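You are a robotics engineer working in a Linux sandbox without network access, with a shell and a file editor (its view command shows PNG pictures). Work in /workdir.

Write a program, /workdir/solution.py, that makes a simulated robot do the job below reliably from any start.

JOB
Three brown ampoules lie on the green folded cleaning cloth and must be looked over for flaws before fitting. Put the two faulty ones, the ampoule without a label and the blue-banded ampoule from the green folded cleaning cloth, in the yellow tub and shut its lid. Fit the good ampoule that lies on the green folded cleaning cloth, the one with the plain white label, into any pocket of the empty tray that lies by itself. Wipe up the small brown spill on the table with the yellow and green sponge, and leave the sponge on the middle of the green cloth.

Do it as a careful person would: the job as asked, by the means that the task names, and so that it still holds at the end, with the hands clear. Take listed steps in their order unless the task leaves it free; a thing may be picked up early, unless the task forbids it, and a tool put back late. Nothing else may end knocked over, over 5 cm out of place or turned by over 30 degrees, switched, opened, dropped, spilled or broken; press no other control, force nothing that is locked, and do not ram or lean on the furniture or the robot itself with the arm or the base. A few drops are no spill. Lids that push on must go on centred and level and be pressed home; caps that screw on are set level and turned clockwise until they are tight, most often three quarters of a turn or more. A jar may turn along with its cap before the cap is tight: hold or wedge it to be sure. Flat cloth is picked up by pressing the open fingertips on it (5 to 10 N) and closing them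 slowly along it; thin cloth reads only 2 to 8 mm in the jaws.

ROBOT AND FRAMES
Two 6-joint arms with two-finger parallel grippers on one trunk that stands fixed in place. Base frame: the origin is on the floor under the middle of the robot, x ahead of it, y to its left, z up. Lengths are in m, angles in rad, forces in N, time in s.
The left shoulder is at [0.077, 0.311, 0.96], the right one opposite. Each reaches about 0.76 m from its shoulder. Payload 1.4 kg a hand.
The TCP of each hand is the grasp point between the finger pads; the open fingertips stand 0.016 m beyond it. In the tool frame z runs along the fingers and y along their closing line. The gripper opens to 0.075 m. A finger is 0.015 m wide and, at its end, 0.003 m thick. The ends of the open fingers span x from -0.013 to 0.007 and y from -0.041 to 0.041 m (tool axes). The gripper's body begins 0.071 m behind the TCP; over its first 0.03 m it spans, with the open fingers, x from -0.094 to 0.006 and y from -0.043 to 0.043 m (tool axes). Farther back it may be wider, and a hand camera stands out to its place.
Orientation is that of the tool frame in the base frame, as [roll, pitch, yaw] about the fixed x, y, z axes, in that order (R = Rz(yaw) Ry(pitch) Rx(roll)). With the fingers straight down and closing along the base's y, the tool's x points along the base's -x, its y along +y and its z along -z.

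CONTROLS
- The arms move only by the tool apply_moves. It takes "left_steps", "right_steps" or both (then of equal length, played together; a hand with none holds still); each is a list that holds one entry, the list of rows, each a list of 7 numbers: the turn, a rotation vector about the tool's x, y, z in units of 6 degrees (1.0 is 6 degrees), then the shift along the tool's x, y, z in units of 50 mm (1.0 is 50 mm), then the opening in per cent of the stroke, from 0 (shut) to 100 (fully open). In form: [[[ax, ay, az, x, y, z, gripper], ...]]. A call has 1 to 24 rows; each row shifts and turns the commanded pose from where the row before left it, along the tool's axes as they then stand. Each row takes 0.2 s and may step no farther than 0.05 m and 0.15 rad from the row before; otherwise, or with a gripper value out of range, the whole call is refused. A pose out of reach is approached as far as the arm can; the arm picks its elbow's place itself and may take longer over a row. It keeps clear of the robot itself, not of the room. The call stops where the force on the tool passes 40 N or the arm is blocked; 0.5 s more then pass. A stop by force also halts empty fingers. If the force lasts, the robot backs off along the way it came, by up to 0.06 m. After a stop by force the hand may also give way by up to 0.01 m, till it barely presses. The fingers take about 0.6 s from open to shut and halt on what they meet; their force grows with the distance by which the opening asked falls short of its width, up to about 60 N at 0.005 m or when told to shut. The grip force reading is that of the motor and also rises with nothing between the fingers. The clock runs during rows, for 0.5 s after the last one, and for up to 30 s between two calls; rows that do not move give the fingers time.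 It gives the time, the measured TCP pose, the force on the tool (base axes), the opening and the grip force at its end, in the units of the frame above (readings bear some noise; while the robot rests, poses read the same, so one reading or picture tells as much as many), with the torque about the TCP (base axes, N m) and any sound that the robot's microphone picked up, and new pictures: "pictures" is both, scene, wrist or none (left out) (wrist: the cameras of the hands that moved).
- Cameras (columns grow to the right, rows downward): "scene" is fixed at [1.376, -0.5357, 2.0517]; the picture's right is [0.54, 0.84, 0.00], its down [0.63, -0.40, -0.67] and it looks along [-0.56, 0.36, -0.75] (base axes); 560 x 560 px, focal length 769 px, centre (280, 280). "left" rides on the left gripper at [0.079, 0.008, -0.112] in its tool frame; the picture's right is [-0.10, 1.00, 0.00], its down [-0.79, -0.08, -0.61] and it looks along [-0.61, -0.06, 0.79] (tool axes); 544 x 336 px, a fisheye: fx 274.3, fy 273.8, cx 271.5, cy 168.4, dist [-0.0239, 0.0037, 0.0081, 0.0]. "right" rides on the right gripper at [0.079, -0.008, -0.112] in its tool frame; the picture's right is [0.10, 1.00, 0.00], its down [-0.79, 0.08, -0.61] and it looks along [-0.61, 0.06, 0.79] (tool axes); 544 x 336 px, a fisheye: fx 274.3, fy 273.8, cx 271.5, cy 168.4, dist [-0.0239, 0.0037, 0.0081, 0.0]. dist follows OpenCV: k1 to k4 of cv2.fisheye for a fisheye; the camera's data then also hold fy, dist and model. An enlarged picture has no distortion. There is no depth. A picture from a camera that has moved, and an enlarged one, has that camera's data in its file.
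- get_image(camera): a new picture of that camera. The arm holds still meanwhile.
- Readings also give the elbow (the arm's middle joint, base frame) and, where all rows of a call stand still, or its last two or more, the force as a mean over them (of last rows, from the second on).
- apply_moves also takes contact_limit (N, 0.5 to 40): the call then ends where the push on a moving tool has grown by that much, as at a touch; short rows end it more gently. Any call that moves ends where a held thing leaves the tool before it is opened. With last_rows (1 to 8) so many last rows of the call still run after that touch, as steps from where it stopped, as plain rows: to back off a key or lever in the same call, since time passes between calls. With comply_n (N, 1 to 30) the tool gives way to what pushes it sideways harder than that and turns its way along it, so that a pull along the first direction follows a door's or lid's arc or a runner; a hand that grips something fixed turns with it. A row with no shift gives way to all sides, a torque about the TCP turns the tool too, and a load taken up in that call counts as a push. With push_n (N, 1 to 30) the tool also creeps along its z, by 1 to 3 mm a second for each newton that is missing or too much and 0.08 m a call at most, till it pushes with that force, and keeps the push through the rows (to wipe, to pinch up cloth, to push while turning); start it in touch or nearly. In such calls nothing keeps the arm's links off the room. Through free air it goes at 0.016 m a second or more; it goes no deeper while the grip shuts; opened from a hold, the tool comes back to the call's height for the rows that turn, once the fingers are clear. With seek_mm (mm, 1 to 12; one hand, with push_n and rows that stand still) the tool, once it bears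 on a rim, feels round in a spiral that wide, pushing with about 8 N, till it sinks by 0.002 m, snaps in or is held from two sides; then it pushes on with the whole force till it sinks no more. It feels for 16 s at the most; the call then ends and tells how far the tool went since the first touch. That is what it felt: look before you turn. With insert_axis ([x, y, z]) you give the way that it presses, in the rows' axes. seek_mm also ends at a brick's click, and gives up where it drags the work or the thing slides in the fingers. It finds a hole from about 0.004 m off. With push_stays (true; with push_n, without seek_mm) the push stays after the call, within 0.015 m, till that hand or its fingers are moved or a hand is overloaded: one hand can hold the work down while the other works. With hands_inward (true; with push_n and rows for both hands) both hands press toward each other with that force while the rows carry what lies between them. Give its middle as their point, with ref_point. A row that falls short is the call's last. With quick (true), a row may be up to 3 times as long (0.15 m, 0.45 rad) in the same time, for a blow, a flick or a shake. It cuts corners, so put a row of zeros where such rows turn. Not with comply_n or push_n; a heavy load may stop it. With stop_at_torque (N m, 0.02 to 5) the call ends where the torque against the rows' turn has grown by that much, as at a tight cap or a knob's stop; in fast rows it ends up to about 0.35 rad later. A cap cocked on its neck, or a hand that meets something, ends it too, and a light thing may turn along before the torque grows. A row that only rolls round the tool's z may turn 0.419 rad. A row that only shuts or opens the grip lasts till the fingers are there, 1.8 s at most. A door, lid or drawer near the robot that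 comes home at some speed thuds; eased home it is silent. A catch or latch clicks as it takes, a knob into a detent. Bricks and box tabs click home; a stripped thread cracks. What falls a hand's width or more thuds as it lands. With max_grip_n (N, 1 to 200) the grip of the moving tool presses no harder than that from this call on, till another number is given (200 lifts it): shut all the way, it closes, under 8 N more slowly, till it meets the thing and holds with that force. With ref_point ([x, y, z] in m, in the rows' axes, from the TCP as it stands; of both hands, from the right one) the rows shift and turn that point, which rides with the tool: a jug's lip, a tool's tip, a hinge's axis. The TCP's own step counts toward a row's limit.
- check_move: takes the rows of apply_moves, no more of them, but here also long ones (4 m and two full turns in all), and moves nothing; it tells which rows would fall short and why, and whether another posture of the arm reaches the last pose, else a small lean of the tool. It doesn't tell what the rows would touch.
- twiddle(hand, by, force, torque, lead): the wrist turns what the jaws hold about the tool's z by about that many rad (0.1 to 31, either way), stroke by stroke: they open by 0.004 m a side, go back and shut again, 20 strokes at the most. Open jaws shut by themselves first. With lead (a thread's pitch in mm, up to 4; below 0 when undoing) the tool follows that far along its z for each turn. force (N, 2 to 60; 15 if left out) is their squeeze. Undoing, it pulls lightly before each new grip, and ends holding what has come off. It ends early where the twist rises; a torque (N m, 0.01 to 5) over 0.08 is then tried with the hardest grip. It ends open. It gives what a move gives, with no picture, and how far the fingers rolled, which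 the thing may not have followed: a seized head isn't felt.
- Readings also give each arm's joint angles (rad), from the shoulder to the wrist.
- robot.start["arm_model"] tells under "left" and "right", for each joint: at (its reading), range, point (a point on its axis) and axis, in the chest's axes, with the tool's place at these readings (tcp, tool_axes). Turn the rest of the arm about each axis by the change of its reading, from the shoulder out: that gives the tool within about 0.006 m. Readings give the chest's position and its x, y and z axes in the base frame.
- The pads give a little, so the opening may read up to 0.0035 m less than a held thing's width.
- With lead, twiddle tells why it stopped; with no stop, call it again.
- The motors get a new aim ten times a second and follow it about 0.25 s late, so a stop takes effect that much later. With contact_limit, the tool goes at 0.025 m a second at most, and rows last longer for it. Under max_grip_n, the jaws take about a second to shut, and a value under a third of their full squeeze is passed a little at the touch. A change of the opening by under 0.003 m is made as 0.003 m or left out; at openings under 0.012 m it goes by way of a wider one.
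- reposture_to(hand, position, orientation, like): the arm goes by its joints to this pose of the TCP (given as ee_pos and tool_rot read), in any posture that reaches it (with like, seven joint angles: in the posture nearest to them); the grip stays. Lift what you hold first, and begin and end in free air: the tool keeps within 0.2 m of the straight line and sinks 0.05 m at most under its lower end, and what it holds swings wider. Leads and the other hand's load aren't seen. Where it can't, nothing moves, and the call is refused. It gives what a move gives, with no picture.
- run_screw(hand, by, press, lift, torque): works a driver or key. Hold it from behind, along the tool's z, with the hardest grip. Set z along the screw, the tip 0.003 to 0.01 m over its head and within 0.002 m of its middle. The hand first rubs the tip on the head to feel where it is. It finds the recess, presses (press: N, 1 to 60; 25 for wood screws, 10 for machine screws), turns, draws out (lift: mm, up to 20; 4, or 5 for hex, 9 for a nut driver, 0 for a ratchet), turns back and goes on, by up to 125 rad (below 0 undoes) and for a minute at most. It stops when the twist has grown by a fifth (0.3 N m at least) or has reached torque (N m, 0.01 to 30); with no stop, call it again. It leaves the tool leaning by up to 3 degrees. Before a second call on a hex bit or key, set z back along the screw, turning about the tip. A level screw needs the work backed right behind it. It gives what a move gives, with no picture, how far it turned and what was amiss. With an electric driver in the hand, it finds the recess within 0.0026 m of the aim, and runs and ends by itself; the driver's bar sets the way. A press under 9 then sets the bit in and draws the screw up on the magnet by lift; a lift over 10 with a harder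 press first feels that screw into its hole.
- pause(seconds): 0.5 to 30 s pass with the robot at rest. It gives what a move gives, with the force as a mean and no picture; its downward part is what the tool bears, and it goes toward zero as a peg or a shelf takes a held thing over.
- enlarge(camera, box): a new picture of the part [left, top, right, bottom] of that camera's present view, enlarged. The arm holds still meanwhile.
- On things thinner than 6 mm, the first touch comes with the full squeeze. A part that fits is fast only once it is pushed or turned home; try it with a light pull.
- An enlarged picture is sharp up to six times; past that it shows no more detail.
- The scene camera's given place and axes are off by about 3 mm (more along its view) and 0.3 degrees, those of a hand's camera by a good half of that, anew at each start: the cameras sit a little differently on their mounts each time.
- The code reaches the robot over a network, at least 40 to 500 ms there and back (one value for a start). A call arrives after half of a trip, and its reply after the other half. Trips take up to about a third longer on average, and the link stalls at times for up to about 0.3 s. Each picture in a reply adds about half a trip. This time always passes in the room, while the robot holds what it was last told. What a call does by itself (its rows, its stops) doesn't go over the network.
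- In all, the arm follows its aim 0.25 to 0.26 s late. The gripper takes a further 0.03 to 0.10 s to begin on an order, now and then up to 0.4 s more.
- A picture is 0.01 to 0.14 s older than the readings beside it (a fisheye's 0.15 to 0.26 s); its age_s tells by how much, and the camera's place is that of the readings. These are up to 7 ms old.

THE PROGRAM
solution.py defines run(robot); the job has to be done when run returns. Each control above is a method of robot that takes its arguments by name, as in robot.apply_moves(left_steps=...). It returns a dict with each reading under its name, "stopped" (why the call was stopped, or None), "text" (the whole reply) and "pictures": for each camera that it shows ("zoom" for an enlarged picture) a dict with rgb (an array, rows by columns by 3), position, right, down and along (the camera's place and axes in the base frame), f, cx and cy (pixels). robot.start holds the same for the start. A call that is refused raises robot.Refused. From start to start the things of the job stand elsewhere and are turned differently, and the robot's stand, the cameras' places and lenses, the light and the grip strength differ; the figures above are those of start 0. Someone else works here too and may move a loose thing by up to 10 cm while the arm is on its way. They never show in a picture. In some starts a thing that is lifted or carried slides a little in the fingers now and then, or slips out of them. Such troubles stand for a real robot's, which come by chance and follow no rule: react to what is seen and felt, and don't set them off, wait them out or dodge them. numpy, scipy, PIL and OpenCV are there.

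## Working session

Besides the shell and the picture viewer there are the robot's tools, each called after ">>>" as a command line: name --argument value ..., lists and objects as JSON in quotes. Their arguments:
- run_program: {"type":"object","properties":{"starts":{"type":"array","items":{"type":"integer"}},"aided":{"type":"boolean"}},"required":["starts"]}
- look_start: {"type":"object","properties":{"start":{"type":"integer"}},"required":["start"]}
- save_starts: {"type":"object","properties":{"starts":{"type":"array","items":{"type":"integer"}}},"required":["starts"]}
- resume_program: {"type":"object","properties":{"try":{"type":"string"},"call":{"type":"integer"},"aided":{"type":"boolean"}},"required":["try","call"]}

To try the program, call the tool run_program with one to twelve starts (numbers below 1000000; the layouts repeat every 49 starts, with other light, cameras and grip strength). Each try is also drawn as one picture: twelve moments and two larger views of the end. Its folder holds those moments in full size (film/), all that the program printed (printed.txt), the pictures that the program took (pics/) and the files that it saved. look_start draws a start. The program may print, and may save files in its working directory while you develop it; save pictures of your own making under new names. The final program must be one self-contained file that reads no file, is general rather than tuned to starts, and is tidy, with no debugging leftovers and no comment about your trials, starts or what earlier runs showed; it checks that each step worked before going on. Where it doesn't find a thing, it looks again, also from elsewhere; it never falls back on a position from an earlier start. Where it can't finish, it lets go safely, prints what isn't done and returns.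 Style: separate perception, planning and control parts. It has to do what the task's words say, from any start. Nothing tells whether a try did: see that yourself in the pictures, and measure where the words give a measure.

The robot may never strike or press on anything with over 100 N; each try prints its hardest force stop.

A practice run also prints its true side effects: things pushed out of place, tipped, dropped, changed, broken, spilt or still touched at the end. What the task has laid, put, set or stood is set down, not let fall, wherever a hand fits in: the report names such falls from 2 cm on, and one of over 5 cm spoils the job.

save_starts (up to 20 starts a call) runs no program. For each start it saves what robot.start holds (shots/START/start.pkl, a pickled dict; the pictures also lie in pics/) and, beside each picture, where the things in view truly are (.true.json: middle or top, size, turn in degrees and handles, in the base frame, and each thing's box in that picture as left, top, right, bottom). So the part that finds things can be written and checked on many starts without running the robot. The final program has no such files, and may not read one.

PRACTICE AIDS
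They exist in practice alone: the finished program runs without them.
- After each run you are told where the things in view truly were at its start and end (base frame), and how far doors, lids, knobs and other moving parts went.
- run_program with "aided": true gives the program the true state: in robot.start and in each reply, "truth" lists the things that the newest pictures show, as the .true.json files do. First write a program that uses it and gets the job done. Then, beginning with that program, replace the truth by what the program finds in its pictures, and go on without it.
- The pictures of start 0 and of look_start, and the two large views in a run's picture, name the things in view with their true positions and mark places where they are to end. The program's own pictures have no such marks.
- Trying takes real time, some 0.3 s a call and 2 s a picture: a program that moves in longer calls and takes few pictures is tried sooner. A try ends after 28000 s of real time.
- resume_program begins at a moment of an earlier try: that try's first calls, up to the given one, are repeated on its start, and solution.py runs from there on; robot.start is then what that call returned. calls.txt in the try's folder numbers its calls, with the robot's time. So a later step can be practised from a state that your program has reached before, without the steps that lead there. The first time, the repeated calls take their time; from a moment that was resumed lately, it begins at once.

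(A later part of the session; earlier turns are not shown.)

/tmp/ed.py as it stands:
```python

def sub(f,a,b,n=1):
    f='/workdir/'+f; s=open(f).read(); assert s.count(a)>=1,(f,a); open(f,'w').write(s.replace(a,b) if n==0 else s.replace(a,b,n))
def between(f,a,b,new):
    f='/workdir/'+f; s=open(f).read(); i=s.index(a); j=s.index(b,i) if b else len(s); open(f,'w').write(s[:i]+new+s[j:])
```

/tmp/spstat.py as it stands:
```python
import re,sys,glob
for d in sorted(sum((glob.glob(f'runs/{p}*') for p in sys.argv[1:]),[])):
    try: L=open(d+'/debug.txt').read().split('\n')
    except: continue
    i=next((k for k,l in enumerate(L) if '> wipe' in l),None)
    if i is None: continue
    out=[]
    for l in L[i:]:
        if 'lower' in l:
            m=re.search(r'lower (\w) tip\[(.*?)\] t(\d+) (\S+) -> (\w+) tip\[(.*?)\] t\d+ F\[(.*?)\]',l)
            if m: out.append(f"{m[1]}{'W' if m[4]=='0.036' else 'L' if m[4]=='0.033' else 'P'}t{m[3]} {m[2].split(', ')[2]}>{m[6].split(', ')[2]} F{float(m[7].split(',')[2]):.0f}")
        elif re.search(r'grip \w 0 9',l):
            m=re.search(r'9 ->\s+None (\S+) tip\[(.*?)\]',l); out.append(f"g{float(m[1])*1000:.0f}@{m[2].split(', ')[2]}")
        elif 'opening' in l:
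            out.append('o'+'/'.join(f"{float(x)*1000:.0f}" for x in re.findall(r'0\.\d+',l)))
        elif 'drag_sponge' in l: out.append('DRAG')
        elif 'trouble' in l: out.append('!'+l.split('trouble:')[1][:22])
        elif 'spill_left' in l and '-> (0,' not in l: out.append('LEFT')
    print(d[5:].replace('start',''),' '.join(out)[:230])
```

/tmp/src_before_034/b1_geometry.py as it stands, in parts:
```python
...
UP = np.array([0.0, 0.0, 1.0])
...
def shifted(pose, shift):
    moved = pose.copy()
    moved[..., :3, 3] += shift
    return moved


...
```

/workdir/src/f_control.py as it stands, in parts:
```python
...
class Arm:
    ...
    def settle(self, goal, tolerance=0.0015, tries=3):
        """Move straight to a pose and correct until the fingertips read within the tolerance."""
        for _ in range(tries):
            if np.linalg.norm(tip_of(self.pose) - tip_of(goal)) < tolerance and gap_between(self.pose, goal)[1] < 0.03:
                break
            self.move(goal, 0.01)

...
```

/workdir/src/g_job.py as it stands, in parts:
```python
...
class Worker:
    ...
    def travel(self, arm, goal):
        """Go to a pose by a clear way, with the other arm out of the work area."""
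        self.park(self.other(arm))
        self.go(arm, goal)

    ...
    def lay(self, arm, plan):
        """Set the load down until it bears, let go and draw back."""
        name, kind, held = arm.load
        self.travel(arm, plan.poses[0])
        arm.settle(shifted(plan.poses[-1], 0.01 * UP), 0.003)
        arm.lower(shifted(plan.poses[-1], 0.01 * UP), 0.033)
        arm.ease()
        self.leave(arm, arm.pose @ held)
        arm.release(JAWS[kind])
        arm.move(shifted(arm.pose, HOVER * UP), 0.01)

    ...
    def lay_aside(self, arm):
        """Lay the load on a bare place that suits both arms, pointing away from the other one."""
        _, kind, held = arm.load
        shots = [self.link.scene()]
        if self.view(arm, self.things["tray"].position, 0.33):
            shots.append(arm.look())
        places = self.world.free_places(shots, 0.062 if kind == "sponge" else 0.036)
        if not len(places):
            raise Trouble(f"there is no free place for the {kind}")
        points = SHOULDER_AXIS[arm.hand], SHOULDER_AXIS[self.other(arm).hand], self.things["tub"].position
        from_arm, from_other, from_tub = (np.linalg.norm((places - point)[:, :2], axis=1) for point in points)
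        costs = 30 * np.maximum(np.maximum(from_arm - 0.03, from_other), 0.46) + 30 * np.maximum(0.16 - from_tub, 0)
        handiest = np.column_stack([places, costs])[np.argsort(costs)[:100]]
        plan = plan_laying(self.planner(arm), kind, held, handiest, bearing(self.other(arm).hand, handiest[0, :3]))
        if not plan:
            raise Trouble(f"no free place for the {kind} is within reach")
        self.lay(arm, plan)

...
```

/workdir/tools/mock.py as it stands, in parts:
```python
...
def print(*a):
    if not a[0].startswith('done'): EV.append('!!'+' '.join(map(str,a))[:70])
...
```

```bash
cd /workdir && python3 - <<'EOF'
exec(open('/tmp/ed.py').read())
sub('src/g_job.py','''        name, kind, held = arm.load
        self.travel(arm, plan.poses[0])
        arm.settle(shifted(plan.poses[-1], 0.01 * UP), 0.003)''','''        _, kind, held = arm.load
        self.travel(arm, plan.poses[0])
        arm.settle(shifted(plan.poses[-1], 0.01 * UP), 0.003)''')
EOF
./build.sh dev; (python3 tools/mock.py "range(0,25)" > /tmp/m1.txt 2>&1 &  python3 tools/mock.py "range(25,49)" > /tmp/m2.txt 2>&1; wait); cat /tmp/m1.txt /tmp/m2.txt | grep -c .; grep '!!\|Error\|trouble\|NOT' /tmp/m1.txt /tmp/m2.txt | head; tail -3 /tmp/m1.txt | cut -c1-200
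python3 - <<'EOF'
run=[39,12,2,5,13,23,27,32,34,88,62,49,72,111,117,166,98,58,93,55,91,188,165,172,158,157,181,205,218,234,202,98042,147656,197275,246924,296571,346211,395853,445491,495143,544777,594400,644034,700058,712345,723451,734512,1001,1002,1003,1004,1005,1006]
import collections
c=collections.Counter(r%49 for r in run); print(sorted(c.items())); print('never',[l for l in range(49) if l not in c])
EOF
```

```text
2070 solution.py
49
22 (22) baL6 blL6 lR3 lR1 plL6 spR24 4s
23 (23) baL6 blL6 lL3 lR2 plL0 spR24 4s
24 (24) baL6 blL6 lR2 lR2 plL12 spR30 3s
[(0, 2), (1, 1), (2, 2), (5, 1), (6, 2), (9, 2), (10, 1), (11, 1), (12, 1), (13, 4), (15, 1), (18, 1), (19, 3), (21, 1), (22, 2), (23, 4), (24, 1), (25, 2), (26, 2), (27, 2), (30, 1), (31, 1), (32, 3), (34, 2), (38, 1), (39, 2), (41, 1), (42, 2), (44, 3), (47, 1)]
never [3, 4, 7, 8, 14, 16, 17, 20, 28, 29, 33, 35, 36, 37, 40, 43, 45, 46, 48]
```

```bash
cd /workdir && python3 -c "
print([49*(300+i*137)+L for i,L in enumerate([3,4,7,8,14,16,17,20,28,29,33,35,36,37,40,43,45,46,48])])"
```

```text
[14703, 21417, 28133, 34847, 41566, 48281, 54995, 61711, 68432, 75146, 81863, 88578, 95292, 102006, 108722, 115438, 122153, 128867, 135582]
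```

>>> run_program --starts '[14703,21417,28133,34847,41566,48281,54995,61711,68432,75146,81863,88578]'

```text
start 14703: the program ran to its end; ended at 407 s after 245 calls; force stops 0; side effects: none; picture: runs/037_start14703/film.png
truly, at the start (base frame, m): unlabelled ampoule middle [0.396, 0.17, 0.745], turned -90.0 degrees; blue-banded ampoule middle [0.396, 0.12, 0.745], turned -90.0 degrees; reject tub lid middle [0.482, -0.16, 0.856], turned to 120.2 degrees (shut 0.0, open 125.0); ampoule middle [0.396, 0.065, 0.745], turned -90.0 degrees; empty ampoule tray top [0.34, -0.08, 0.721], turned -90.0 degrees; sponge middle [0.477, -0.367, 0.736]; folded cleaning cloth middle [0.39, 0.12, 0.73], turned -90.0 degrees; empty ampoule tray middle [0.34, -0.08, 0.723], turned -90.0 degrees; yellow reject tub middle [0.482, -0.089, 0.767], turned 180.0 degrees
truly, at the end (base frame, m): yellow reject tub top [0.482, -0.09, 0.723], turned -180.0 degrees; reject tub lid middle [0.482, -0.086, 0.817], turned to -0.0 degrees (shut 0.0, open 125.0); ampoule middle [0.338, -0.074, 0.726], turned -89.0 degrees; empty ampoule tray top [0.339, -0.081, 0.721], turned -89.0 degrees; sponge middle [0.4, 0.12, 0.756]; folded cleaning cloth middle [0.389, 0.118, 0.73], turned -90.0 degrees; carton side panel middle [0.555, -0.482, 0.73], turned to 1.2 degrees (shut 86.0, open 0.0); carton front panel middle [0.587, -0.49, 0.738], turned to 1.2 degrees (shut 86.0, open 0.0); carton end flap middle [0.567, -0.571, 0.721], turned to 90.0 degrees (shut 0.0, open 92.0); carton end flap middle [0.605, -0.418, 0.729], turned to 0.0 degrees (shut 0.0, open 92.0)
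truly, parts that move: reject tub lid turns from 0 (shut) to 125 (open) degrees: 120.2 at the start, -0 to 120.2 on the way, -0 at the end; long carton flap turns from 0 (shut) to 170 (open) degrees: 128 at the start, 128 to 128 on the way, 128 at the end; short carton flap turns from 0 (shut) to 170 (open) degrees: 3.9 at the start, 3.9 to 3.9 on the way, 3.9 at the end; carton side panel turns from 86 (shut) to 0 (open) degrees: 1.2 at the start, 1.2 to 86 on the way, 1.2 at the end; carton front panel turns from 86 (shut) to 0 (open) degrees: 1.2 at the start, 1.2 to 86 on the way, 1.2 at the end; carton end flap turns from 0 (shut) to 92 (open) degrees: 90 at the start, 90 to 90 on the way, 90 at the end; carton end flap turns from 0 (shut) to 92 (open) degrees: 0 at the start, 0 to 0 on the way, 0 at the end; carton end flap turns from 0 (shut) to 92 (open) degrees: 0 at the start, 0 to 90 on the way, 90 at the end
done: find the things
done: put the ampoule without a label in the tub
done: put the blue-banded ampoule in the tub
done: shut the tub's lid
done: fit the good ampoule into the tray
done: wipe up the spill
done: leave the sponge on the middle of the cloth
done: clear the hands

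start 21417: the program ran to its end; ended at 321 s after 208 calls; force stops 0; side effects: none; picture: runs/037_start21417/film.png
truly, at the start (base frame, m): unlabelled ampoule middle [0.396, 0.27, 0.745], turned -90.0 degrees; blue-banded ampoule middle [0.396, 0.22, 0.745], turned -90.0 degrees; reject tub lid middle [0.516, 0.021, 0.856], turned to 120.2 degrees (shut 0.0, open 125.0); ampoule middle [0.396, 0.165, 0.745], turned -90.0 degrees; empty ampoule tray top [0.34, 0.02, 0.721], turned -90.0 degrees; sponge middle [0.584, -0.127, 0.736]; folded cleaning cloth middle [0.39, 0.22, 0.73], turned -90.0 degrees; empty ampoule tray middle [0.34, 0.02, 0.723], turned -90.0 degrees; yellow reject tub middle [0.445, 0.013, 0.767], turned -84.0 degrees
truly, at the end (base frame, m): reject tub lid middle [0.442, 0.011, 0.817], turned to -0.0 degrees (shut 0.0, open 125.0); ampoule middle [0.338, 0.015, 0.726], turned 90.0 degrees; empty ampoule tray top [0.339, 0.021, 0.721], turned -90.0 degrees; sponge middle [0.387, 0.201, 0.756]; folded cleaning cloth middle [0.391, 0.216, 0.73], turned -90.0 degrees; long carton flap middle [0.546, 0.678, 0.874], turned to 128.0 degrees (shut 0.0, open 170.0); carton side panel middle [0.555, -0.382, 0.73], turned to 1.2 degrees (shut 86.0, open 0.0); carton end flap middle [0.567, -0.471, 0.721], turned to 90.0 degrees (shut 0.0, open 92.0); carton front panel middle [0.587, -0.39, 0.738], turned to 1.2 degrees (shut 86.0, open 0.0)
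truly, parts that move: reject tub lid turns from 0 (shut) to 125 (open) degrees: 120.2 at the start, -0 to 120.2 on the way, -0 at the end; long carton flap turns from 0 (shut) to 170 (open) degrees: 128 at the start, 128 to 128 on the way, 128 at the end; short carton flap turns from 0 (shut) to 170 (open) degrees: 3.9 at the start, 3.9 to 3.9 on the way, 3.9 at the end; carton side panel turns from 86 (shut) to 0 (open) degrees: 1.2 at the start, 1.2 to 86 on the way, 1.2 at the end; carton end flap turns from 0 (shut) to 92 (open) degrees: 90 at the start, 0 to 90 on the way, 90 at the end; carton front panel turns from 86 (shut) to 0 (open) degrees: 1.2 at the start, 1.2 to 86 on the way, 1.2 at the end; carton end flap turns from 0 (shut) to 92 (open) degrees: 90 at the start, 90 to 90 on the way, 90 at the end; carton end flap turns from 0 (shut) to 92 (open) degrees: 90 at the start, 90 to 90 on the way, 90 at the end
done: find the things
done: put the ampoule without a label in the tub
done: put the blue-banded ampoule in the tub
done: shut the tub's lid
done: fit the good ampoule into the tray
done: wipe up the spill
done: leave the sponge on the middle of the cloth
done: clear the hands

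start 28133: the program ran to its end; ended at 330 s after 223 calls; force stops 0; side effects: none; picture: runs/037_start28133/film.png
truly, at the start (base frame, m): unlabelled ampoule middle [0.496, 0.22, 0.745], turned -90.0 degrees; blue-banded ampoule middle [0.496, 0.17, 0.745], turned -90.0 degrees; reject tub lid middle [0.552, -0.125, 0.856], turned to 120.2 degrees (shut 0.0, open 125.0); ampoule middle [0.496, 0.115, 0.745], turned -90.0 degrees; empty ampoule tray top [0.44, -0.03, 0.721], turned -90.0 degrees; sponge middle [0.625, -0.235, 0.736]; folded cleaning cloth middle [0.49, 0.17, 0.73], turned -90.0 degrees; empty ampoule tray middle [0.44, -0.03, 0.723], turned -90.0 degrees; yellow reject tub middle [0.581, -0.06, 0.767], turned 155.0 degrees; long carton flap middle [0.646, 0.628, 0.874], turned to 128.0 degrees (shut 0.0, open 170.0); short carton flap middle [0.514, 0.791, 0.824], turned to 3.9 degrees (shut 0.0, open 170.0)
truly, at the end (base frame, m): yellow reject tub top [0.581, -0.061, 0.723], turned 155.0 degrees; reject tub lid middle [0.582, -0.058, 0.817], turned to -0.0 degrees (shut 0.0, open 125.0); ampoule middle [0.436, -0.036, 0.726], turned -90.0 degrees; empty ampoule tray top [0.437, -0.029, 0.721], turned -91.0 degrees; sponge middle [0.49, 0.168, 0.756]; folded cleaning cloth middle [0.49, 0.166, 0.73], turned -90.0 degrees; long carton flap middle [0.646, 0.628, 0.874], turned to 128.0 degrees (shut 0.0, open 170.0)
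truly, parts that move: reject tub lid turns from 0 (shut) to 125 (open) degrees: 120.2 at the start, -0 to 120.2 on the way, -0 at the end; long carton flap turns from 0 (shut) to 170 (open) degrees: 128 at the start, 128 to 128 on the way, 128 at the end; short carton flap turns from 0 (shut) to 170 (open) degrees: 3.9 at the start, 3.9 to 3.9 on the way, 3.9 at the end; carton side panel turns from 86 (shut) to 0 (open) degrees: 1.2 at the start, 1.2 to 86 on the way, 1.2 at the end; carton end flap turns from 0 (shut) to 92 (open) degrees: 0 at the start, 0 to 90 on the way, 90 at the end; carton front panel turns from 86 (shut) to 0 (open) degrees: 1.2 at the start, 1.2 to 86 on the way, 1.2 at the end; carton side panel turns from 86 (shut) to 0 (open) degrees: 86 at the start, 86 to 86 on the way, 86 at the end; carton end flap turns from 0 (shut) to 92 (open) degrees: 90 at the start, 90 to 90 on the way, 90 at the end
done: find the things
done: put the ampoule without a label in the tub
done: put the blue-banded ampoule in the tub
done: shut the tub's lid
done: fit the good ampoule into the tray
done: wipe up the spill
done: leave the sponge on the middle of the cloth
done: clear the hands

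start 34847: the program ran to its end; ended at 358 s after 229 calls; force stops 0; side effects: none; picture: runs/037_start34847/film.png
truly, at the start (base frame, m): unlabelled ampoule middle [0.446, 0.22, 0.745], turned -90.0 degrees; yellow reject tub top [0.605, -0.027, 0.723], turned 86.0 degrees; blue-banded ampoule middle [0.446, 0.17, 0.745], turned -90.0 degrees; reject tub lid middle [0.535, -0.022, 0.856], turned to 120.2 degrees (shut 0.0, open 125.0); ampoule middle [0.446, 0.115, 0.745], turned -90.0 degrees; empty ampoule tray top [0.39, -0.03, 0.721], turned -90.0 degrees; sponge middle [0.534, -0.289, 0.736]; folded cleaning cloth middle [0.44, 0.17, 0.73], turned -90.0 degrees; empty ampoule tray middle [0.39, -0.03, 0.723], turned -90.0 degrees; long carton flap middle [0.596, 0.628, 0.874], turned to 128.0 degrees (shut 0.0, open 170.0); yellow reject tub middle [0.606, -0.027, 0.767], turned 86.0 degrees; short carton flap middle [0.464, 0.791, 0.824], turned to 3.9 degrees (shut 0.0, open 170.0)
truly, at the end (base frame, m): yellow reject tub top [0.608, -0.028, 0.723], turned 86.0 degrees; reject tub lid middle [0.611, -0.028, 0.817], turned to -0.0 degrees (shut 0.0, open 125.0); ampoule middle [0.39, -0.035, 0.726], turned -90.0 degrees; empty ampoule tray top [0.39, -0.029, 0.721], turned -90.0 degrees; sponge middle [0.438, 0.163, 0.756]; folded cleaning cloth middle [0.443, 0.173, 0.73], turned -90.0 degrees; long carton flap middle [0.596, 0.628, 0.874], turned to 128.0 degrees (shut 0.0, open 170.0); carton side panel middle [0.605, -0.432, 0.73], turned to 1.2 degrees (shut 86.0, open 0.0)
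truly, parts that move: reject tub lid turns from 0 (shut) to 125 (open) degrees: 120.2 at the start, -0 to 120.2 on the way, -0 at the end; long carton flap turns from 0 (shut) to 170 (open) degrees: 128 at the start, 128 to 128 on the way, 128 at the end; short carton flap turns from 0 (shut) to 170 (open) degrees: 3.9 at the start, 3.9 to 3.9 on the way, 3.9 at the end; carton side panel turns from 86 (shut) to 0 (open) degrees: 1.2 at the start, 1.2 to 86 on the way, 1.2 at the end; carton front panel turns from 86 (shut) to 0 (open) degrees: 86 at the start, 1.2 to 86 on the way, 1.2 at the end; carton end flap turns from 0 (shut) to 92 (open) degrees: 90 at the start, 90 to 90 on the way, 90 at the end; carton end flap turns from 0 (shut) to 92 (open) degrees: 90 at the start, 90 to 90 on the way, 90 at the end; carton end flap turns from 0 (shut) to 92 (open) degrees: 90 at the start, 0 to 90 on the way, 0 at the end
done: find the things
done: put the ampoule without a label in the tub
done: put the blue-banded ampoule in the tub
done: shut the tub's lid
done: fit the good ampoule into the tray
done: wipe up the spill
done: leave the sponge on the middle of the cloth
done: clear the hands

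start 41566: the program ran to its end; ended at 343 s after 223 calls; force stops 0; side effects: none; picture: runs/037_start41566/film.png
truly, at the start (base frame, m): unlabelled ampoule middle [0.396, 0.17, 0.745], turned -90.0 degrees; yellow reject tub top [0.497, -0.166, 0.723], turned 170.0 degrees; blue-banded ampoule middle [0.396, 0.12, 0.745], turned -90.0 degrees; reject tub lid middle [0.485, -0.235, 0.856], turned to 120.2 degrees (shut 0.0, open 125.0); ampoule middle [0.396, 0.065, 0.745], turned -90.0 degrees; empty ampoule tray top [0.34, -0.08, 0.721], turned -90.0 degrees; sponge middle [0.497, -0.281, 0.736]; folded cleaning cloth middle [0.39, 0.12, 0.73], turned -90.0 degrees; yellow reject tub middle [0.497, -0.165, 0.767], turned 170.0 degrees; empty ampoule tray middle [0.34, -0.08, 0.723], turned -90.0 degrees; long carton flap middle [0.546, 0.578, 0.874], turned to 128.0 degrees (shut 0.0, open 170.0); short carton flap middle [0.414, 0.741, 0.824], turned to 3.9 degrees (shut 0.0, open 170.0); ampoule middle [0.528, 0.65, 0.778], turned -103.0 degrees; ampoule middle [0.508, 0.665, 0.782], turned -106.0 degrees; ampoule middle [0.532, 0.682, 0.777], turned 121.0 degrees; ampoule middle [0.508, 0.728, 0.784], turned 27.0 degrees
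truly, at the end (base frame, m): yellow reject tub top [0.497, -0.166, 0.723], turned 171.0 degrees; reject tub lid middle [0.498, -0.163, 0.817], turned to -0.0 degrees (shut 0.0, open 125.0); ampoule middle [0.338, -0.086, 0.726], turned -90.0 degrees; empty ampoule tray top [0.34, -0.08, 0.721], turned -90.0 degrees; sponge middle [0.39, 0.125, 0.756]; folded cleaning cloth middle [0.39, 0.117, 0.73], turned -91.0 degrees; carton side panel middle [0.555, -0.482, 0.73], turned to 1.2 degrees (shut 86.0, open 0.0); carton front panel middle [0.587, -0.49, 0.738], turned to 1.2 degrees (shut 86.0, open 0.0); carton end flap middle [0.567, -0.571, 0.721], turned to 90.0 degrees (shut 0.0, open 92.0); carton end flap middle [0.605, -0.418, 0.729], turned to 0.0 degrees (shut 0.0, open 92.0)
truly, parts that move: reject tub lid turns from 0 (shut) to 125 (open) degrees: 120.2 at the start, -0 to 120.2 on the way, -0 at the end; long carton flap turns from 0 (shut) to 170 (open) degrees: 128 at the start, 128 to 128 on the way, 128 at the end; short carton flap turns from 0 (shut) to 170 (open) degrees: 3.9 at the start, 3.9 to 3.9 on the way, 3.9 at the end; carton side panel turns from 86 (shut) to 0 (open) degrees: 1.2 at the start, 1.2 to 86 on the way, 1.2 at the end; carton front panel turns from 86 (shut) to 0 (open) degrees: 1.2 at the start, 1.2 to 86 on the way, 1.2 at the end; carton side panel turns from 86 (shut) to 0 (open) degrees: 1.2 at the start, 1.2 to 1.2 on the way, 1.2 at the end; carton side panel turns from 86 (shut) to 0 (open) degrees: 1.2 at the start, 1.2 to 1.2 on the way, 1.2 at the end; carton end flap turns from 0 (shut) to 92 (open) degrees: 90 at the start, 0 to 90 on the way, 0 at the end
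done: find the things
done: put the ampoule without a label in the tub
done: put the blue-banded ampoule in the tub
done: shut the tub's lid
done: fit the good ampoule into the tray
done: wipe up the spill
done: leave the sponge on the middle of the cloth
done: clear the hands

start 48281: the program ran to its end; ended at 377 s after 215 calls; force stops 0; side effects: none; picture: runs/037_start48281/film.png
truly, at the start (base frame, m): unlabelled ampoule middle [0.396, 0.27, 0.745], turned -90.0 degrees; blue-banded ampoule middle [0.396, 0.22, 0.745], turned -90.0 degrees; reject tub lid middle [0.644, -0.087, 0.856], turned to 120.0 degrees (shut 0.0, open 125.0); ampoule middle [0.396, 0.165, 0.745], turned -90.0 degrees; empty ampoule tray top [0.34, 0.02, 0.721], turned -90.0 degrees; sponge middle [0.56, -0.212, 0.736]; folded cleaning cloth middle [0.39, 0.22, 0.73], turned -90.0 degrees; empty ampoule tray middle [0.34, 0.02, 0.723], turned -90.0 degrees; yellow reject tub middle [0.582, -0.053, 0.768], turned -118.0 degrees
truly, at the end (base frame, m): yellow reject tub top [0.583, -0.053, 0.723], turned -118.0 degrees; reject tub lid middle [0.579, -0.051, 0.818], turned to -0.0 degrees (shut 0.0, open 125.0); ampoule middle [0.339, 0.028, 0.726], turned -90.0 degrees; empty ampoule tray top [0.34, 0.022, 0.721], turned -90.0 degrees; sponge middle [0.393, 0.22, 0.756]; folded cleaning cloth middle [0.391, 0.217, 0.73], turned -90.0 degrees; long carton flap middle [0.546, 0.678, 0.874], turned to 128.0 degrees (shut 0.0, open 170.0); carton side panel middle [0.555, -0.382, 0.73], turned to 1.2 degrees (shut 86.0, open 0.0); carton front panel middle [0.587, -0.39, 0.738], turned to 1.2 degrees (shut 86.0, open 0.0)
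truly, parts that move: reject tub lid turns from 0 (shut) to 125 (open) degrees: 120 at the start, -0 to 120.1 on the way, -0 at the end; long carton flap turns from 0 (shut) to 170 (open) degrees: 128 at the start, 128 to 128 on the way, 128 at the end; short carton flap turns from 0 (shut) to 170 (open) degrees: 3.9 at the start, 3.9 to 3.9 on the way, 3.9 at the end; carton side panel turns from 86 (shut) to 0 (open) degrees: 1.2 at the start, 1.2 to 86 on the way, 1.2 at the end; carton end flap turns from 0 (shut) to 92 (open) degrees: 90 at the start, 0 to 90 on the way, 0 at the end; carton front panel turns from 86 (shut) to 0 (open) degrees: 1.2 at the start, 1.2 to 86 on the way, 1.2 at the end; carton side panel turns from 86 (shut) to 0 (open) degrees: 86 at the start, 86 to 86 on the way, 86 at the end; carton end flap turns from 0 (shut) to 92 (open) degrees: 90 at the start, 90 to 90 on the way, 90 at the end
done: find the things
done: put the ampoule without a label in the tub
done: put the blue-banded ampoule in the tub
done: shut the tub's lid
done: fit the good ampoule into the tray
done: wipe up the spill
done: leave the sponge on the middle of the cloth
done: clear the hands

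start 54995: the program ran to its end; ended at 338 s after 218 calls; force stops 0; side effects: none; picture: runs/037_start54995/film.png
truly, at the start (base frame, m): unlabelled ampoule middle [0.396, 0.22, 0.745], turned -90.0 degrees; blue-banded ampoule middle [0.396, 0.17, 0.745], turned -90.0 degrees; reject tub lid middle [0.632, 0.063, 0.856], turned to 120.2 degrees (shut 0.0, open 125.0); ampoule middle [0.396, 0.115, 0.745], turned -90.0 degrees; empty ampoule tray top [0.34, -0.03, 0.721], turned -90.0 degrees; sponge middle [0.45, -0.185, 0.736]; folded cleaning cloth middle [0.39, 0.17, 0.73], turned -90.0 degrees; empty ampoule tray middle [0.34, -0.03, 0.723], turned -90.0 degrees; yellow reject tub middle [0.568, 0.031, 0.767], turned -63.0 degrees
truly, at the end (base frame, m): yellow reject tub top [0.568, 0.031, 0.723], turned -63.0 degrees; reject tub lid middle [0.565, 0.029, 0.817], turned to -0.0 degrees (shut 0.0, open 125.0); ampoule middle [0.337, -0.035, 0.726], turned 90.0 degrees; empty ampoule tray top [0.336, -0.029, 0.721], turned -90.0 degrees; sponge middle [0.391, 0.165, 0.756]; folded cleaning cloth middle [0.39, 0.164, 0.73], turned -91.0 degrees; long carton flap middle [0.546, 0.628, 0.874], turned to 128.0 degrees (shut 0.0, open 170.0); carton side panel middle [0.555, -0.432, 0.73], turned to 1.2 degrees (shut 86.0, open 0.0); short carton flap middle [0.414, 0.791, 0.824], turned to 3.9 degrees (shut 0.0, open 170.0); carton front panel middle [0.587, -0.44, 0.738], turned to 1.2 degrees (shut 86.0, open 0.0)
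truly, parts that move: reject tub lid turns from 0 (shut) to 125 (open) degrees: 120.2 at the start, -0 to 120.2 on the way, -0 at the end; long carton flap turns from 0 (shut) to 170 (open) degrees: 128 at the start, 128 to 128 on the way, 128 at the end; short carton flap turns from 0 (shut) to 170 (open) degrees: 3.9 at the start, 3.9 to 3.9 on the way, 3.9 at the end; carton side panel turns from 86 (shut) to 0 (open) degrees: 1.2 at the start, 1.2 to 86 on the way, 1.2 at the end; carton end flap turns from 0 (shut) to 92 (open) degrees: 90 at the start, 0 to 90 on the way, 0 at the end; carton front panel turns from 86 (shut) to 0 (open) degrees: 1.2 at the start, 1.2 to 86 on the way, 1.2 at the end; carton end flap turns from 0 (shut) to 92 (open) degrees: 90 at the start, 90 to 90 on the way, 90 at the end; carton end flap turns from 0 (shut) to 92 (open) degrees: 90 at the start, 90 to 90 on the way, 90 at the end
done: find the things
done: put the ampoule without a label in the tub
done: put the blue-banded ampoule in the tub
done: shut the tub's lid
done: fit the good ampoule into the tray
done: wipe up the spill
done: leave the sponge on the middle of the cloth
done: clear the hands

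start 61711: the program ran to its end; ended at 331 s after 217 calls; force stops 0; side effects: none; picture: runs/037_start61711/film.png
truly, at the start (base frame, m): unlabelled ampoule middle [0.496, 0.22, 0.745], turned -90.0 degrees; blue-banded ampoule middle [0.496, 0.17, 0.745], turned -90.0 degrees; reject tub lid middle [0.684, -0.161, 0.856], turned to 120.2 degrees (shut 0.0, open 125.0); ampoule middle [0.496, 0.115, 0.745], turned -90.0 degrees; empty ampoule tray top [0.44, -0.03, 0.721], turned -90.0 degrees; sponge middle [0.592, -0.279, 0.736]; folded cleaning cloth middle [0.49, 0.17, 0.73], turned -90.0 degrees; empty ampoule tray middle [0.44, -0.03, 0.723], turned -90.0 degrees; long carton flap middle [0.646, 0.628, 0.874], turned to 128.0 degrees (shut 0.0, open 170.0); yellow reject tub middle [0.659, -0.094, 0.767], turned -159.0 degrees
truly, at the end (base frame, m): yellow reject tub top [0.659, -0.094, 0.723], turned -159.0 degrees; reject tub lid middle [0.658, -0.091, 0.817], turned to -0.0 degrees (shut 0.0, open 125.0); ampoule middle [0.439, -0.036, 0.726], turned -90.0 degrees; empty ampoule tray top [0.44, -0.029, 0.721], turned -90.0 degrees; sponge middle [0.501, 0.171, 0.756]; folded cleaning cloth middle [0.49, 0.165, 0.73], turned -90.0 degrees; long carton flap middle [0.646, 0.628, 0.874], turned to 128.0 degrees (shut 0.0, open 170.0)
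truly, parts that move: reject tub lid turns from 0 (shut) to 125 (open) degrees: 120.2 at the start, -0 to 120.2 on the way, -0 at the end; long carton flap turns from 0 (shut) to 170 (open) degrees: 128 at the start, 128 to 128 on the way, 128 at the end; carton side panel turns from 86 (shut) to 0 (open) degrees: 86 at the start, 1.2 to 86 on the way, 1.2 at the end; carton front panel turns from 86 (shut) to 0 (open) degrees: 86 at the start, 1.2 to 86 on the way, 1.2 at the end; carton end flap turns from 0 (shut) to 92 (open) degrees: 90 at the start, 90 to 90 on the way, 90 at the end; carton end flap turns from 0 (shut) to 92 (open) degrees: 90 at the start, 90 to 90 on the way, 90 at the end; carton end flap turns from 0 (shut) to 92 (open) degrees: 0 at the start, 0 to 0 on the way, 0 at the end; carton end flap turns from 0 (shut) to 92 (open) degrees: 90 at the start, 0 to 90 on the way, 90 at the end
done: find the things
done: put the ampoule without a label in the tub
done: put the blue-banded ampoule in the tub
done: shut the tub's lid
done: fit the good ampoule into the tray
done: wipe up the spill
done: leave the sponge on the middle of the cloth
done: clear the hands

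start 68432: the program ran to its end; ended at 430 s after 276 calls; force stops 0; side effects: none; picture: runs/037_start68432/film.png
truly, at the start (base frame, m): unlabelled ampoule middle [0.446, 0.22, 0.745], turned -90.0 degrees; blue-banded ampoule middle [0.446, 0.17, 0.745], turned -90.0 degrees; reject tub lid middle [0.508, -0.014, 0.856], turned to 120.2 degrees (shut 0.0, open 125.0); ampoule middle [0.446, 0.115, 0.745], turned -90.0 degrees; empty ampoule tray top [0.39, -0.03, 0.721], turned -90.0 degrees; sponge middle [0.568, -0.194, 0.736]; folded cleaning cloth middle [0.44, 0.17, 0.73], turned -90.0 degrees; empty ampoule tray middle [0.39, -0.03, 0.723], turned -90.0 degrees; long carton flap middle [0.596, 0.628, 0.874], turned to 128.0 degrees (shut 0.0, open 170.0); yellow reject tub middle [0.578, -0.026, 0.767], turned 80.0 degrees; short carton flap middle [0.464, 0.791, 0.824], turned to 3.9 degrees (shut 0.0, open 170.0)
truly, at the end (base frame, m): yellow reject tub top [0.578, -0.026, 0.723], turned 79.0 degrees; reject tub lid middle [0.581, -0.027, 0.817], turned to -0.0 degrees (shut 0.0, open 125.0); ampoule middle [0.378, -0.028, 0.726], turned -94.0 degrees; empty ampoule tray top [0.377, -0.022, 0.721], turned -94.0 degrees; sponge middle [0.443, 0.171, 0.756]; folded cleaning cloth middle [0.441, 0.167, 0.73], turned -90.0 degrees; long carton flap middle [0.596, 0.628, 0.874], turned to 128.0 degrees (shut 0.0, open 170.0); carton side panel middle [0.605, -0.432, 0.73], turned to 1.2 degrees (shut 86.0, open 0.0)
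truly, parts that move: reject tub lid turns from 0 (shut) to 125 (open) degrees: 120.2 at the start, -0 to 120.2 on the way, -0 at the end; long carton flap turns from 0 (shut) to 170 (open) degrees: 128 at the start, 128 to 128 on the way, 128 at the end; short carton flap turns from 0 (shut) to 170 (open) degrees: 3.9 at the start, 3.9 to 3.9 on the way, 3.9 at the end; carton side panel turns from 86 (shut) to 0 (open) degrees: 1.2 at the start, 1.2 to 86 on the way, 1.2 at the end; carton side panel turns from 86 (shut) to 0 (open) degrees: 1.2 at the start, 1.2 to 1.2 on the way, 1.2 at the end; carton end flap turns from 0 (shut) to 92 (open) degrees: 0 at the start, 0 to 90 on the way, 0 at the end; carton front panel turns from 86 (shut) to 0 (open) degrees: 1.2 at the start, 1.2 to 1.2 on the way, 1.2 at the end; carton side panel turns from 86 (shut) to 0 (open) degrees: 1.2 at the start, 1.2 to 1.2 on the way, 1.2 at the end
done: find the things
done: put the ampoule without a label in the tub
done: put the blue-banded ampoule in the tub
done: shut the tub's lid
done: fit the good ampoule into the tray
done: wipe up the spill
done: leave the sponge on the middle of the cloth
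done: clear the hands

start 75146: the program ran to its end; ended at 915 s after 571 calls; force stops 0; side effects: sponge tipped; sponge was laid on the spill, not wiped over it; picture: runs/037_start75146/film.png
truly, at the start (base frame, m): unlabelled ampoule middle [0.396, 0.22, 0.745], turned -90.0 degrees; yellow reject tub top [0.493, -0.106, 0.723], turned 124.0 degrees; blue-banded ampoule middle [0.396, 0.17, 0.745], turned -90.0 degrees; reject tub lid middle [0.435, -0.145, 0.856], turned to 120.2 degrees (shut 0.0, open 125.0); ampoule middle [0.396, 0.115, 0.745], turned -90.0 degrees; empty ampoule tray top [0.34, -0.03, 0.721], turned -90.0 degrees; sponge middle [0.46, -0.362, 0.736]; folded cleaning cloth middle [0.39, 0.17, 0.73], turned -90.0 degrees; empty ampoule tray middle [0.34, -0.03, 0.723], turned -90.0 degrees; yellow reject tub middle [0.494, -0.106, 0.767], turned 124.0 degrees; long carton flap middle [0.546, 0.628, 0.874], turned to 128.0 degrees (shut 0.0, open 170.0); short carton flap middle [0.414, 0.791, 0.824], turned to 3.9 degrees (shut 0.0, open 170.0); ampoule middle [0.508, 0.715, 0.782], turned -106.0 degrees; ampoule middle [0.509, 0.728, 0.775], turned 124.0 degrees
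truly, at the end (base frame, m): yellow reject tub top [0.495, -0.105, 0.723], turned 124.0 degrees; reject tub lid middle [0.498, -0.104, 0.817], turned to -0.0 degrees (shut 0.0, open 125.0); ampoule middle [0.335, -0.013, 0.726], turned 87.0 degrees; empty ampoule tray top [0.335, -0.02, 0.721], turned -92.0 degrees; sponge middle [0.462, -0.362, 0.753]; folded cleaning cloth middle [0.39, 0.165, 0.73], turned -91.0 degrees; long carton flap middle [0.546, 0.628, 0.874], turned to 128.0 degrees (shut 0.0, open 170.0); carton side panel middle [0.555, -0.432, 0.73], turned to 1.2 degrees (shut 86.0, open 0.0); short carton flap middle [0.414, 0.791, 0.824], turned to 3.9 degrees (shut 0.0, open 170.0); carton end flap middle [0.567, -0.521, 0.721], turned to 90.0 degrees (shut 0.0, open 92.0); carton front panel middle [0.587, -0.44, 0.738], turned to 1.2 degrees (shut 86.0, open 0.0)
truly, parts that move: reject tub lid turns from 0 (shut) to 125 (open) degrees: 120.2 at the start, -0 to 120.2 on the way, -0 at the end; long carton flap turns from 0 (shut) to 170 (open) degrees: 128 at the start, 128 to 140 on the way, 128 at the end; short carton flap turns from 0 (shut) to 170 (open) degrees: 3.9 at the start, 3.9 to 3.9 on the way, 3.9 at the end; carton side panel turns from 86 (shut) to 0 (open) degrees: 1.2 at the start, 1.2 to 86 on the way, 1.2 at the end; carton end flap turns from 0 (shut) to 92 (open) degrees: 90 at the start, 0 to 90 on the way, 90 at the end; carton front panel turns from 86 (shut) to 0 (open) degrees: 1.2 at the start, 1.2 to 86 on the way, 1.2 at the end; carton side panel turns from 86 (shut) to 0 (open) degrees: 1.2 at the start, 1.2 to 1.2 on the way, 1.2 at the end; carton side panel turns from 86 (shut) to 0 (open) degrees: 1.2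 at the start, 1.2 to 1.2 on the way, 1.2 at the end
done: find the things
done: put the ampoule without a label in the tub
done: put the blue-banded ampoule in the tub
done: shut the tub's lid
done: fit the good ampoule into the tray
  trouble: the grip missed the sponge
  trouble: the sponge was not found
  trouble: the sponge was not found
  trouble: the sponge was not found
  trouble: the sponge was not found
NOT DONE: wipe up the spill (the sponge was not found)
  trouble: the sponge was not found
  trouble: the sponge was not found
  trouble: the sponge was not found
  trouble: the sponge was not found
  trouble: the sponge was not found
NOT DONE: leave the sponge on the middle of the cloth (the sponge was not found)
done: clear the hands

start 81863: the program ran to its end; ended at 334 s after 222 calls; force stops 0; side effects: none; picture: runs/037_start81863/film.png
truly, at the start (base frame, m): unlabelled ampoule middle [0.396, 0.17, 0.745], turned -90.0 degrees; yellow reject tub top [0.548, -0.158, 0.723], turned -37.0 degrees; blue-banded ampoule middle [0.396, 0.12, 0.745], turned -90.0 degrees; reject tub lid middle [0.59, -0.102, 0.856], turned to 120.2 degrees (shut 0.0, open 125.0); ampoule middle [0.396, 0.065, 0.745], turned -90.0 degrees; empty ampoule tray top [0.34, -0.08, 0.721], turned -90.0 degrees; sponge middle [0.462, -0.391, 0.736]; folded cleaning cloth middle [0.39, 0.12, 0.73], turned -90.0 degrees; empty ampoule tray middle [0.34, -0.08, 0.723], turned -90.0 degrees; long carton flap middle [0.546, 0.578, 0.874], turned to 128.0 degrees (shut 0.0, open 170.0); yellow reject tub middle [0.548, -0.159, 0.767], turned -37.0 degrees; short carton flap middle [0.414, 0.741, 0.824], turned to 3.9 degrees (shut 0.0, open 170.0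); ampoule middle [0.508, 0.665, 0.782], turned -106.0 degrees; ampoule middle [0.532, 0.682, 0.777], turned 121.0 degrees; ampoule middle [0.508, 0.728, 0.784], turned 27.0 degrees; ampoule middle [0.537, 0.697, 0.774], turned -47.0 degrees
truly, at the end (base frame, m): yellow reject tub top [0.548, -0.159, 0.723], turned -37.0 degrees; reject tub lid middle [0.547, -0.161, 0.817], turned to -0.0 degrees (shut 0.0, open 125.0); ampoule middle [0.341, -0.086, 0.726], turned -90.0 degrees; empty ampoule tray top [0.34, -0.079, 0.721], turned -90.0 degrees; sponge middle [0.39, 0.116, 0.756]; folded cleaning cloth middle [0.391, 0.117, 0.73], turned -90.0 degrees; carton side panel middle [0.555, -0.482, 0.73], turned to 1.2 degrees (shut 86.0, open 0.0); carton front panel middle [0.587, -0.49, 0.738], turned to 1.2 degrees (shut 86.0, open 0.0); carton end flap middle [0.567, -0.571, 0.721], turned to 90.0 degrees (shut 0.0, open 92.0); carton end flap middle [0.605, -0.418, 0.729], turned to 0.0 degrees (shut 0.0, open 92.0)
truly, parts that move: reject tub lid turns from 0 (shut) to 125 (open) degrees: 120.2 at the start, -0 to 120.2 on the way, -0 at the end; long carton flap turns from 0 (shut) to 170 (open) degrees: 128 at the start, 128 to 128 on the way, 128 at the end; short carton flap turns from 0 (shut) to 170 (open) degrees: 3.9 at the start, 3.9 to 3.9 on the way, 3.9 at the end; carton side panel turns from 86 (shut) to 0 (open) degrees: 1.2 at the start, 1.2 to 86 on the way, 1.2 at the end; carton front panel turns from 86 (shut) to 0 (open) degrees: 1.2 at the start, 1.2 to 86 on the way, 1.2 at the end; carton end flap turns from 0 (shut) to 92 (open) degrees: 90 at the start, 0 to 90 on the way, 0 at the end; carton side panel turns from 86 (shut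) to 0 (open) degrees: 1.2 at the start, 1.2 to 1.2 on the way, 1.2 at the end; carton side panel turns from 86 (shut) to 0 (open) degrees: 1.2 at the start, 1.2 to 1.2 on the way, 1.2 at the end
done: find the things
done: put the ampoule without a label in the tub
done: put the blue-banded ampoule in the tub
done: shut the tub's lid
done: fit the good ampoule into the tray
done: wipe up the spill
done: leave the sponge on the middle of the cloth
done: clear the hands

start 88578: the program ran to its end; ended at 376 s after 217 calls; force stops 0; side effects: none; picture: runs/037_start88578/film.png
truly, at the start (base frame, m): unlabelled ampoule middle [0.446, 0.22, 0.745], turned -90.0 degrees; blue-banded ampoule middle [0.446, 0.17, 0.745], turned -90.0 degrees; reject tub lid middle [0.474, -0.06, 0.856], turned to 120.2 degrees (shut 0.0, open 125.0); ampoule middle [0.446, 0.115, 0.745], turned -90.0 degrees; empty ampoule tray top [0.39, -0.03, 0.721], turned -90.0 degrees; sponge middle [0.509, -0.297, 0.736]; folded cleaning cloth middle [0.44, 0.17, 0.73], turned -90.0 degrees; empty ampoule tray middle [0.39, -0.03, 0.723], turned -90.0 degrees; yellow reject tub middle [0.542, -0.039, 0.767], turned 107.0 degrees; long carton flap middle [0.596, 0.628, 0.874], turned to 128.0 degrees (shut 0.0, open 170.0); short carton flap middle [0.464, 0.791, 0.824], turned to 3.9 degrees (shut 0.0, open 170.0)
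truly, at the end (base frame, m): yellow reject tub top [0.542, -0.039, 0.723], turned 107.0 degrees; reject tub lid middle [0.545, -0.038, 0.817], turned to -0.0 degrees (shut 0.0, open 125.0); ampoule middle [0.388, -0.036, 0.726], turned 90.0 degrees; empty ampoule tray top [0.389, -0.029, 0.721], turned -90.0 degrees; sponge middle [0.441, 0.168, 0.756]; folded cleaning cloth middle [0.441, 0.167, 0.73], turned -90.0 degrees; long carton flap middle [0.596, 0.628, 0.874], turned to 128.0 degrees (shut 0.0, open 170.0); carton side panel middle [0.605, -0.432, 0.73], turned to 1.2 degrees (shut 86.0, open 0.0)
truly, parts that move: reject tub lid turns from 0 (shut) to 125 (open) degrees: 120.2 at the start, -0 to 120.2 on the way, -0 at the end; long carton flap turns from 0 (shut) to 170 (open) degrees: 128 at the start, 128 to 128 on the way, 128 at the end; short carton flap turns from 0 (shut) to 170 (open) degrees: 3.9 at the start, 3.9 to 3.9 on the way, 3.9 at the end; carton side panel turns from 86 (shut) to 0 (open) degrees: 1.2 at the start, 1.2 to 86 on the way, 1.2 at the end; carton side panel turns from 86 (shut) to 0 (open) degrees: 1.2 at the start, 1.2 to 1.2 on the way, 1.2 at the end; carton end flap turns from 0 (shut) to 92 (open) degrees: 0 at the start, 0 to 0 on the way, 0 at the end; carton front panel turns from 86 (shut) to 0 (open) degrees: 1.2 at the start, 1.2 to 86 on the way, 1.2 at the end; carton side panel turns from 86 (shut) to 0 (open) degrees: 1.2 at the start, 1.2 to 1.2 on the way, 1.2 at the end
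done: find the things
done: put the ampoule without a label in the tub
done: put the blue-banded ampoule in the tub
done: shut the tub's lid
done: fit the good ampoule into the tray
done: wipe up the spill
done: leave the sponge on the middle of the cloth
done: clear the hands
```

```bash
cd /workdir; n=$(grep -n "> wipe" runs/037_start75146/debug.txt | head -1 | cut -d: -f1); sed -n "$n,\$p" runs/037_start75146/debug.txt | sed 's/  */ /g' | cut -c1-190 | head -48; python3 /tmp/spstat.py 037
```

```text
[212] > wipe 
[212] > inspect L cloth
[213] go L tip[324, 182, 878] t7 -> None [-2.9, 0.6, 0.9]
[215] refine #57 ['tray'] [[1.0]] [-6.8, -0.9, 0.7]
[215] sight #57 -> {cloth[390, 176, 720] y0, tray[336, -14, 720] y-2} 
[215] > inspect R sponge
[216] go L tip[239, 472, 996] t1 -> None [-2.8, -0.9, 2.9]
[217] go R tip[412, -354, 872] t7 -> None [2.8, -1.1, 1.4]
[219] refine #58 ['sponge'] [[0.98]] [0.5, 0.6, -2.2]
[219] sight #58 -> {sponge[450, -369, 720] y-75} 
[219] > inspect R spill
[220] go R tip[302, -214, 815] t7 -> None [-0.1, 0.9, 0.1]
[222] refine #59 ['tub'] [[0.0, 0.0]] [0.0, 0.0, 0.0]
[222] refine #59 ['tray', 'sponge'] [[0.98], [0.97]] [19.0, 5.6, 0.0]
[222] sight #59 -> {spill[332, -202, 720] y0, tray[330, -19, 720] y-2, sponge[454, -363, 720] y-76} 
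[222] > pick R sponge
[223] grip R 0.075 -> None 0.0746 tip[301, -213, 817] t8
[224] go R tip[450, -347, 783] t30 -> None [0.5, -0.2, -0.0]
[226] refine #60 ['sponge'] [[1.0]] [1.7, -0.4, -5.0]
[226] sight #60 -> {sponge[451, -363, 720] y-76} 
[229] refine #61 ['sponge'] [[0.99]] [1.0, -0.8, -4.1]
[229] sight #61 -> {sponge[450, -363, 720] y-76} 
[229] sponge_shift R -> [-0.8, 0.2, 0.0] 
[238] lower R tip[450, -363, 731] t30 0.03 -> True tip[449, -363, 721] t30 F[-6.5, 1.0, 7.6]
[240] grip R 0 9 -> None 0.026 tip[453, -363, 731] t30
[241] grip R 0.075 -> None 0.0748 tip[453, -364, 731] t30
[243] PRINT trouble: the grip missed the sponge
[243] > recover 
[244] > wipe 
[244] > inspect L cloth
[245] go R tip[254, -465, 986] t5 -> None [-0.9, 0.2, 1.9]
[246] go L tip[330, 199, 878] t7 -> None [-2.5, -1.3, -0.9]
[248] refine #62 ['tray'] [[1.0]] [-10.7, -2.9, 1.5]
[248] sight #62 -> {cloth[387, 173, 720] y0, tray[334, -15, 720] y-2} 
[248] > inspect R sponge
[249] go L tip[239, 472, 997] t1 -> None [-3.5, 0.6, 2.6]
[250] go R tip[402, -355, 872] t7 -> None [-1.9, -0.2, -2.1]
[252] sight #63 -> {} 
[253] sight #64 -> {cloth[400, 165, 720] y0} 
[253] refine #64 ['tub'] [[0.98, 1.0]] [0.0, 0.0, 0.0]
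[253] refine #64 ['tub'] [[0.98, 1.0]] [0.0, 0.0, 0.0]
[253] refine #64 ['tub'] [[0.98, 1.0]] [0.0, 0.0, 0.0]
[253] sight #64 -> {tub[494, -106, 720] y-146 lid-0} 
[253] refine #64 ['tray'] [[0.97]] [0.0, 0.0, 0.0]
[253] sight #64 -> {tray[334, -19, 720] y-2} 
[253] refine #64 ['sponge'] [[0.21]] [0.0, 0.0, 0.0]
[253] sight #64 -> {} 
[254] go R tip[382, -412, 929] t7 -> None [-1.0, -0.7, 1.4]
037_14703 RPt18 731>719 F10 g51@723 RWt18 739>716 F18 o19/33 o19/30 LEFT RWt18 739>717 F14 RLt18 757>743 F6
037_21417 RPt36 731>722 F3 g48@729 RWt36 739>718 F10 o21/37 o21/34 RLt36 757>756 F4
037_28133 RPt36 732>726 F6 g49@729 o21/47 RWt36 740>723 F4 RLt41 762>751 F5
037_34847 RPt30 731>725 F5 g50@730 RWt30 739>726 F14 o21/47 RLt30 757>754 F5
037_41566 RPt24 731>722 F7 g50@727 o21/47 RWt24 739>720 F11 o21/35 RLt24 757>749 F6
037_48281 RPt36 731>720 F6 g50@723 RWt36 739>716 F12 o21/33 RLt36 757>749 F3
037_54995 RPt24 731>720 F8 g47@729 RWt24 739>720 F13 o21/40 o21/36 RLt24 757>755 F4
037_61711 RPt36 731>724 F6 g48@727 RWt36 739>722 F6 RLt41 760>750 F5
037_68432 RPt30 732>720 F6 g50@726 o21/47 RWt30 740>720 F14 o21/45 RLt30 758>762 F0
037_75146 RPt30 731>721 F8 g26@731 ! the grip missed the s ! the sponge was not fo ! the sponge was not fo ! the sponge was not fo ! the sponge was not fo ! the sponge was not fo ! the sponge was not fo ! the sponge was not fo ! the sponge 
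037_81863 RPt18 731>720 F6 g50@728 RWt18 739>719 F8 o21/40 o21/36 RLt18 757>749 F5
037_88578 RPt30 731>721 F8 g50@726 o21/47 RWt30 739>718 F17 RLt30 757>750 F3
```

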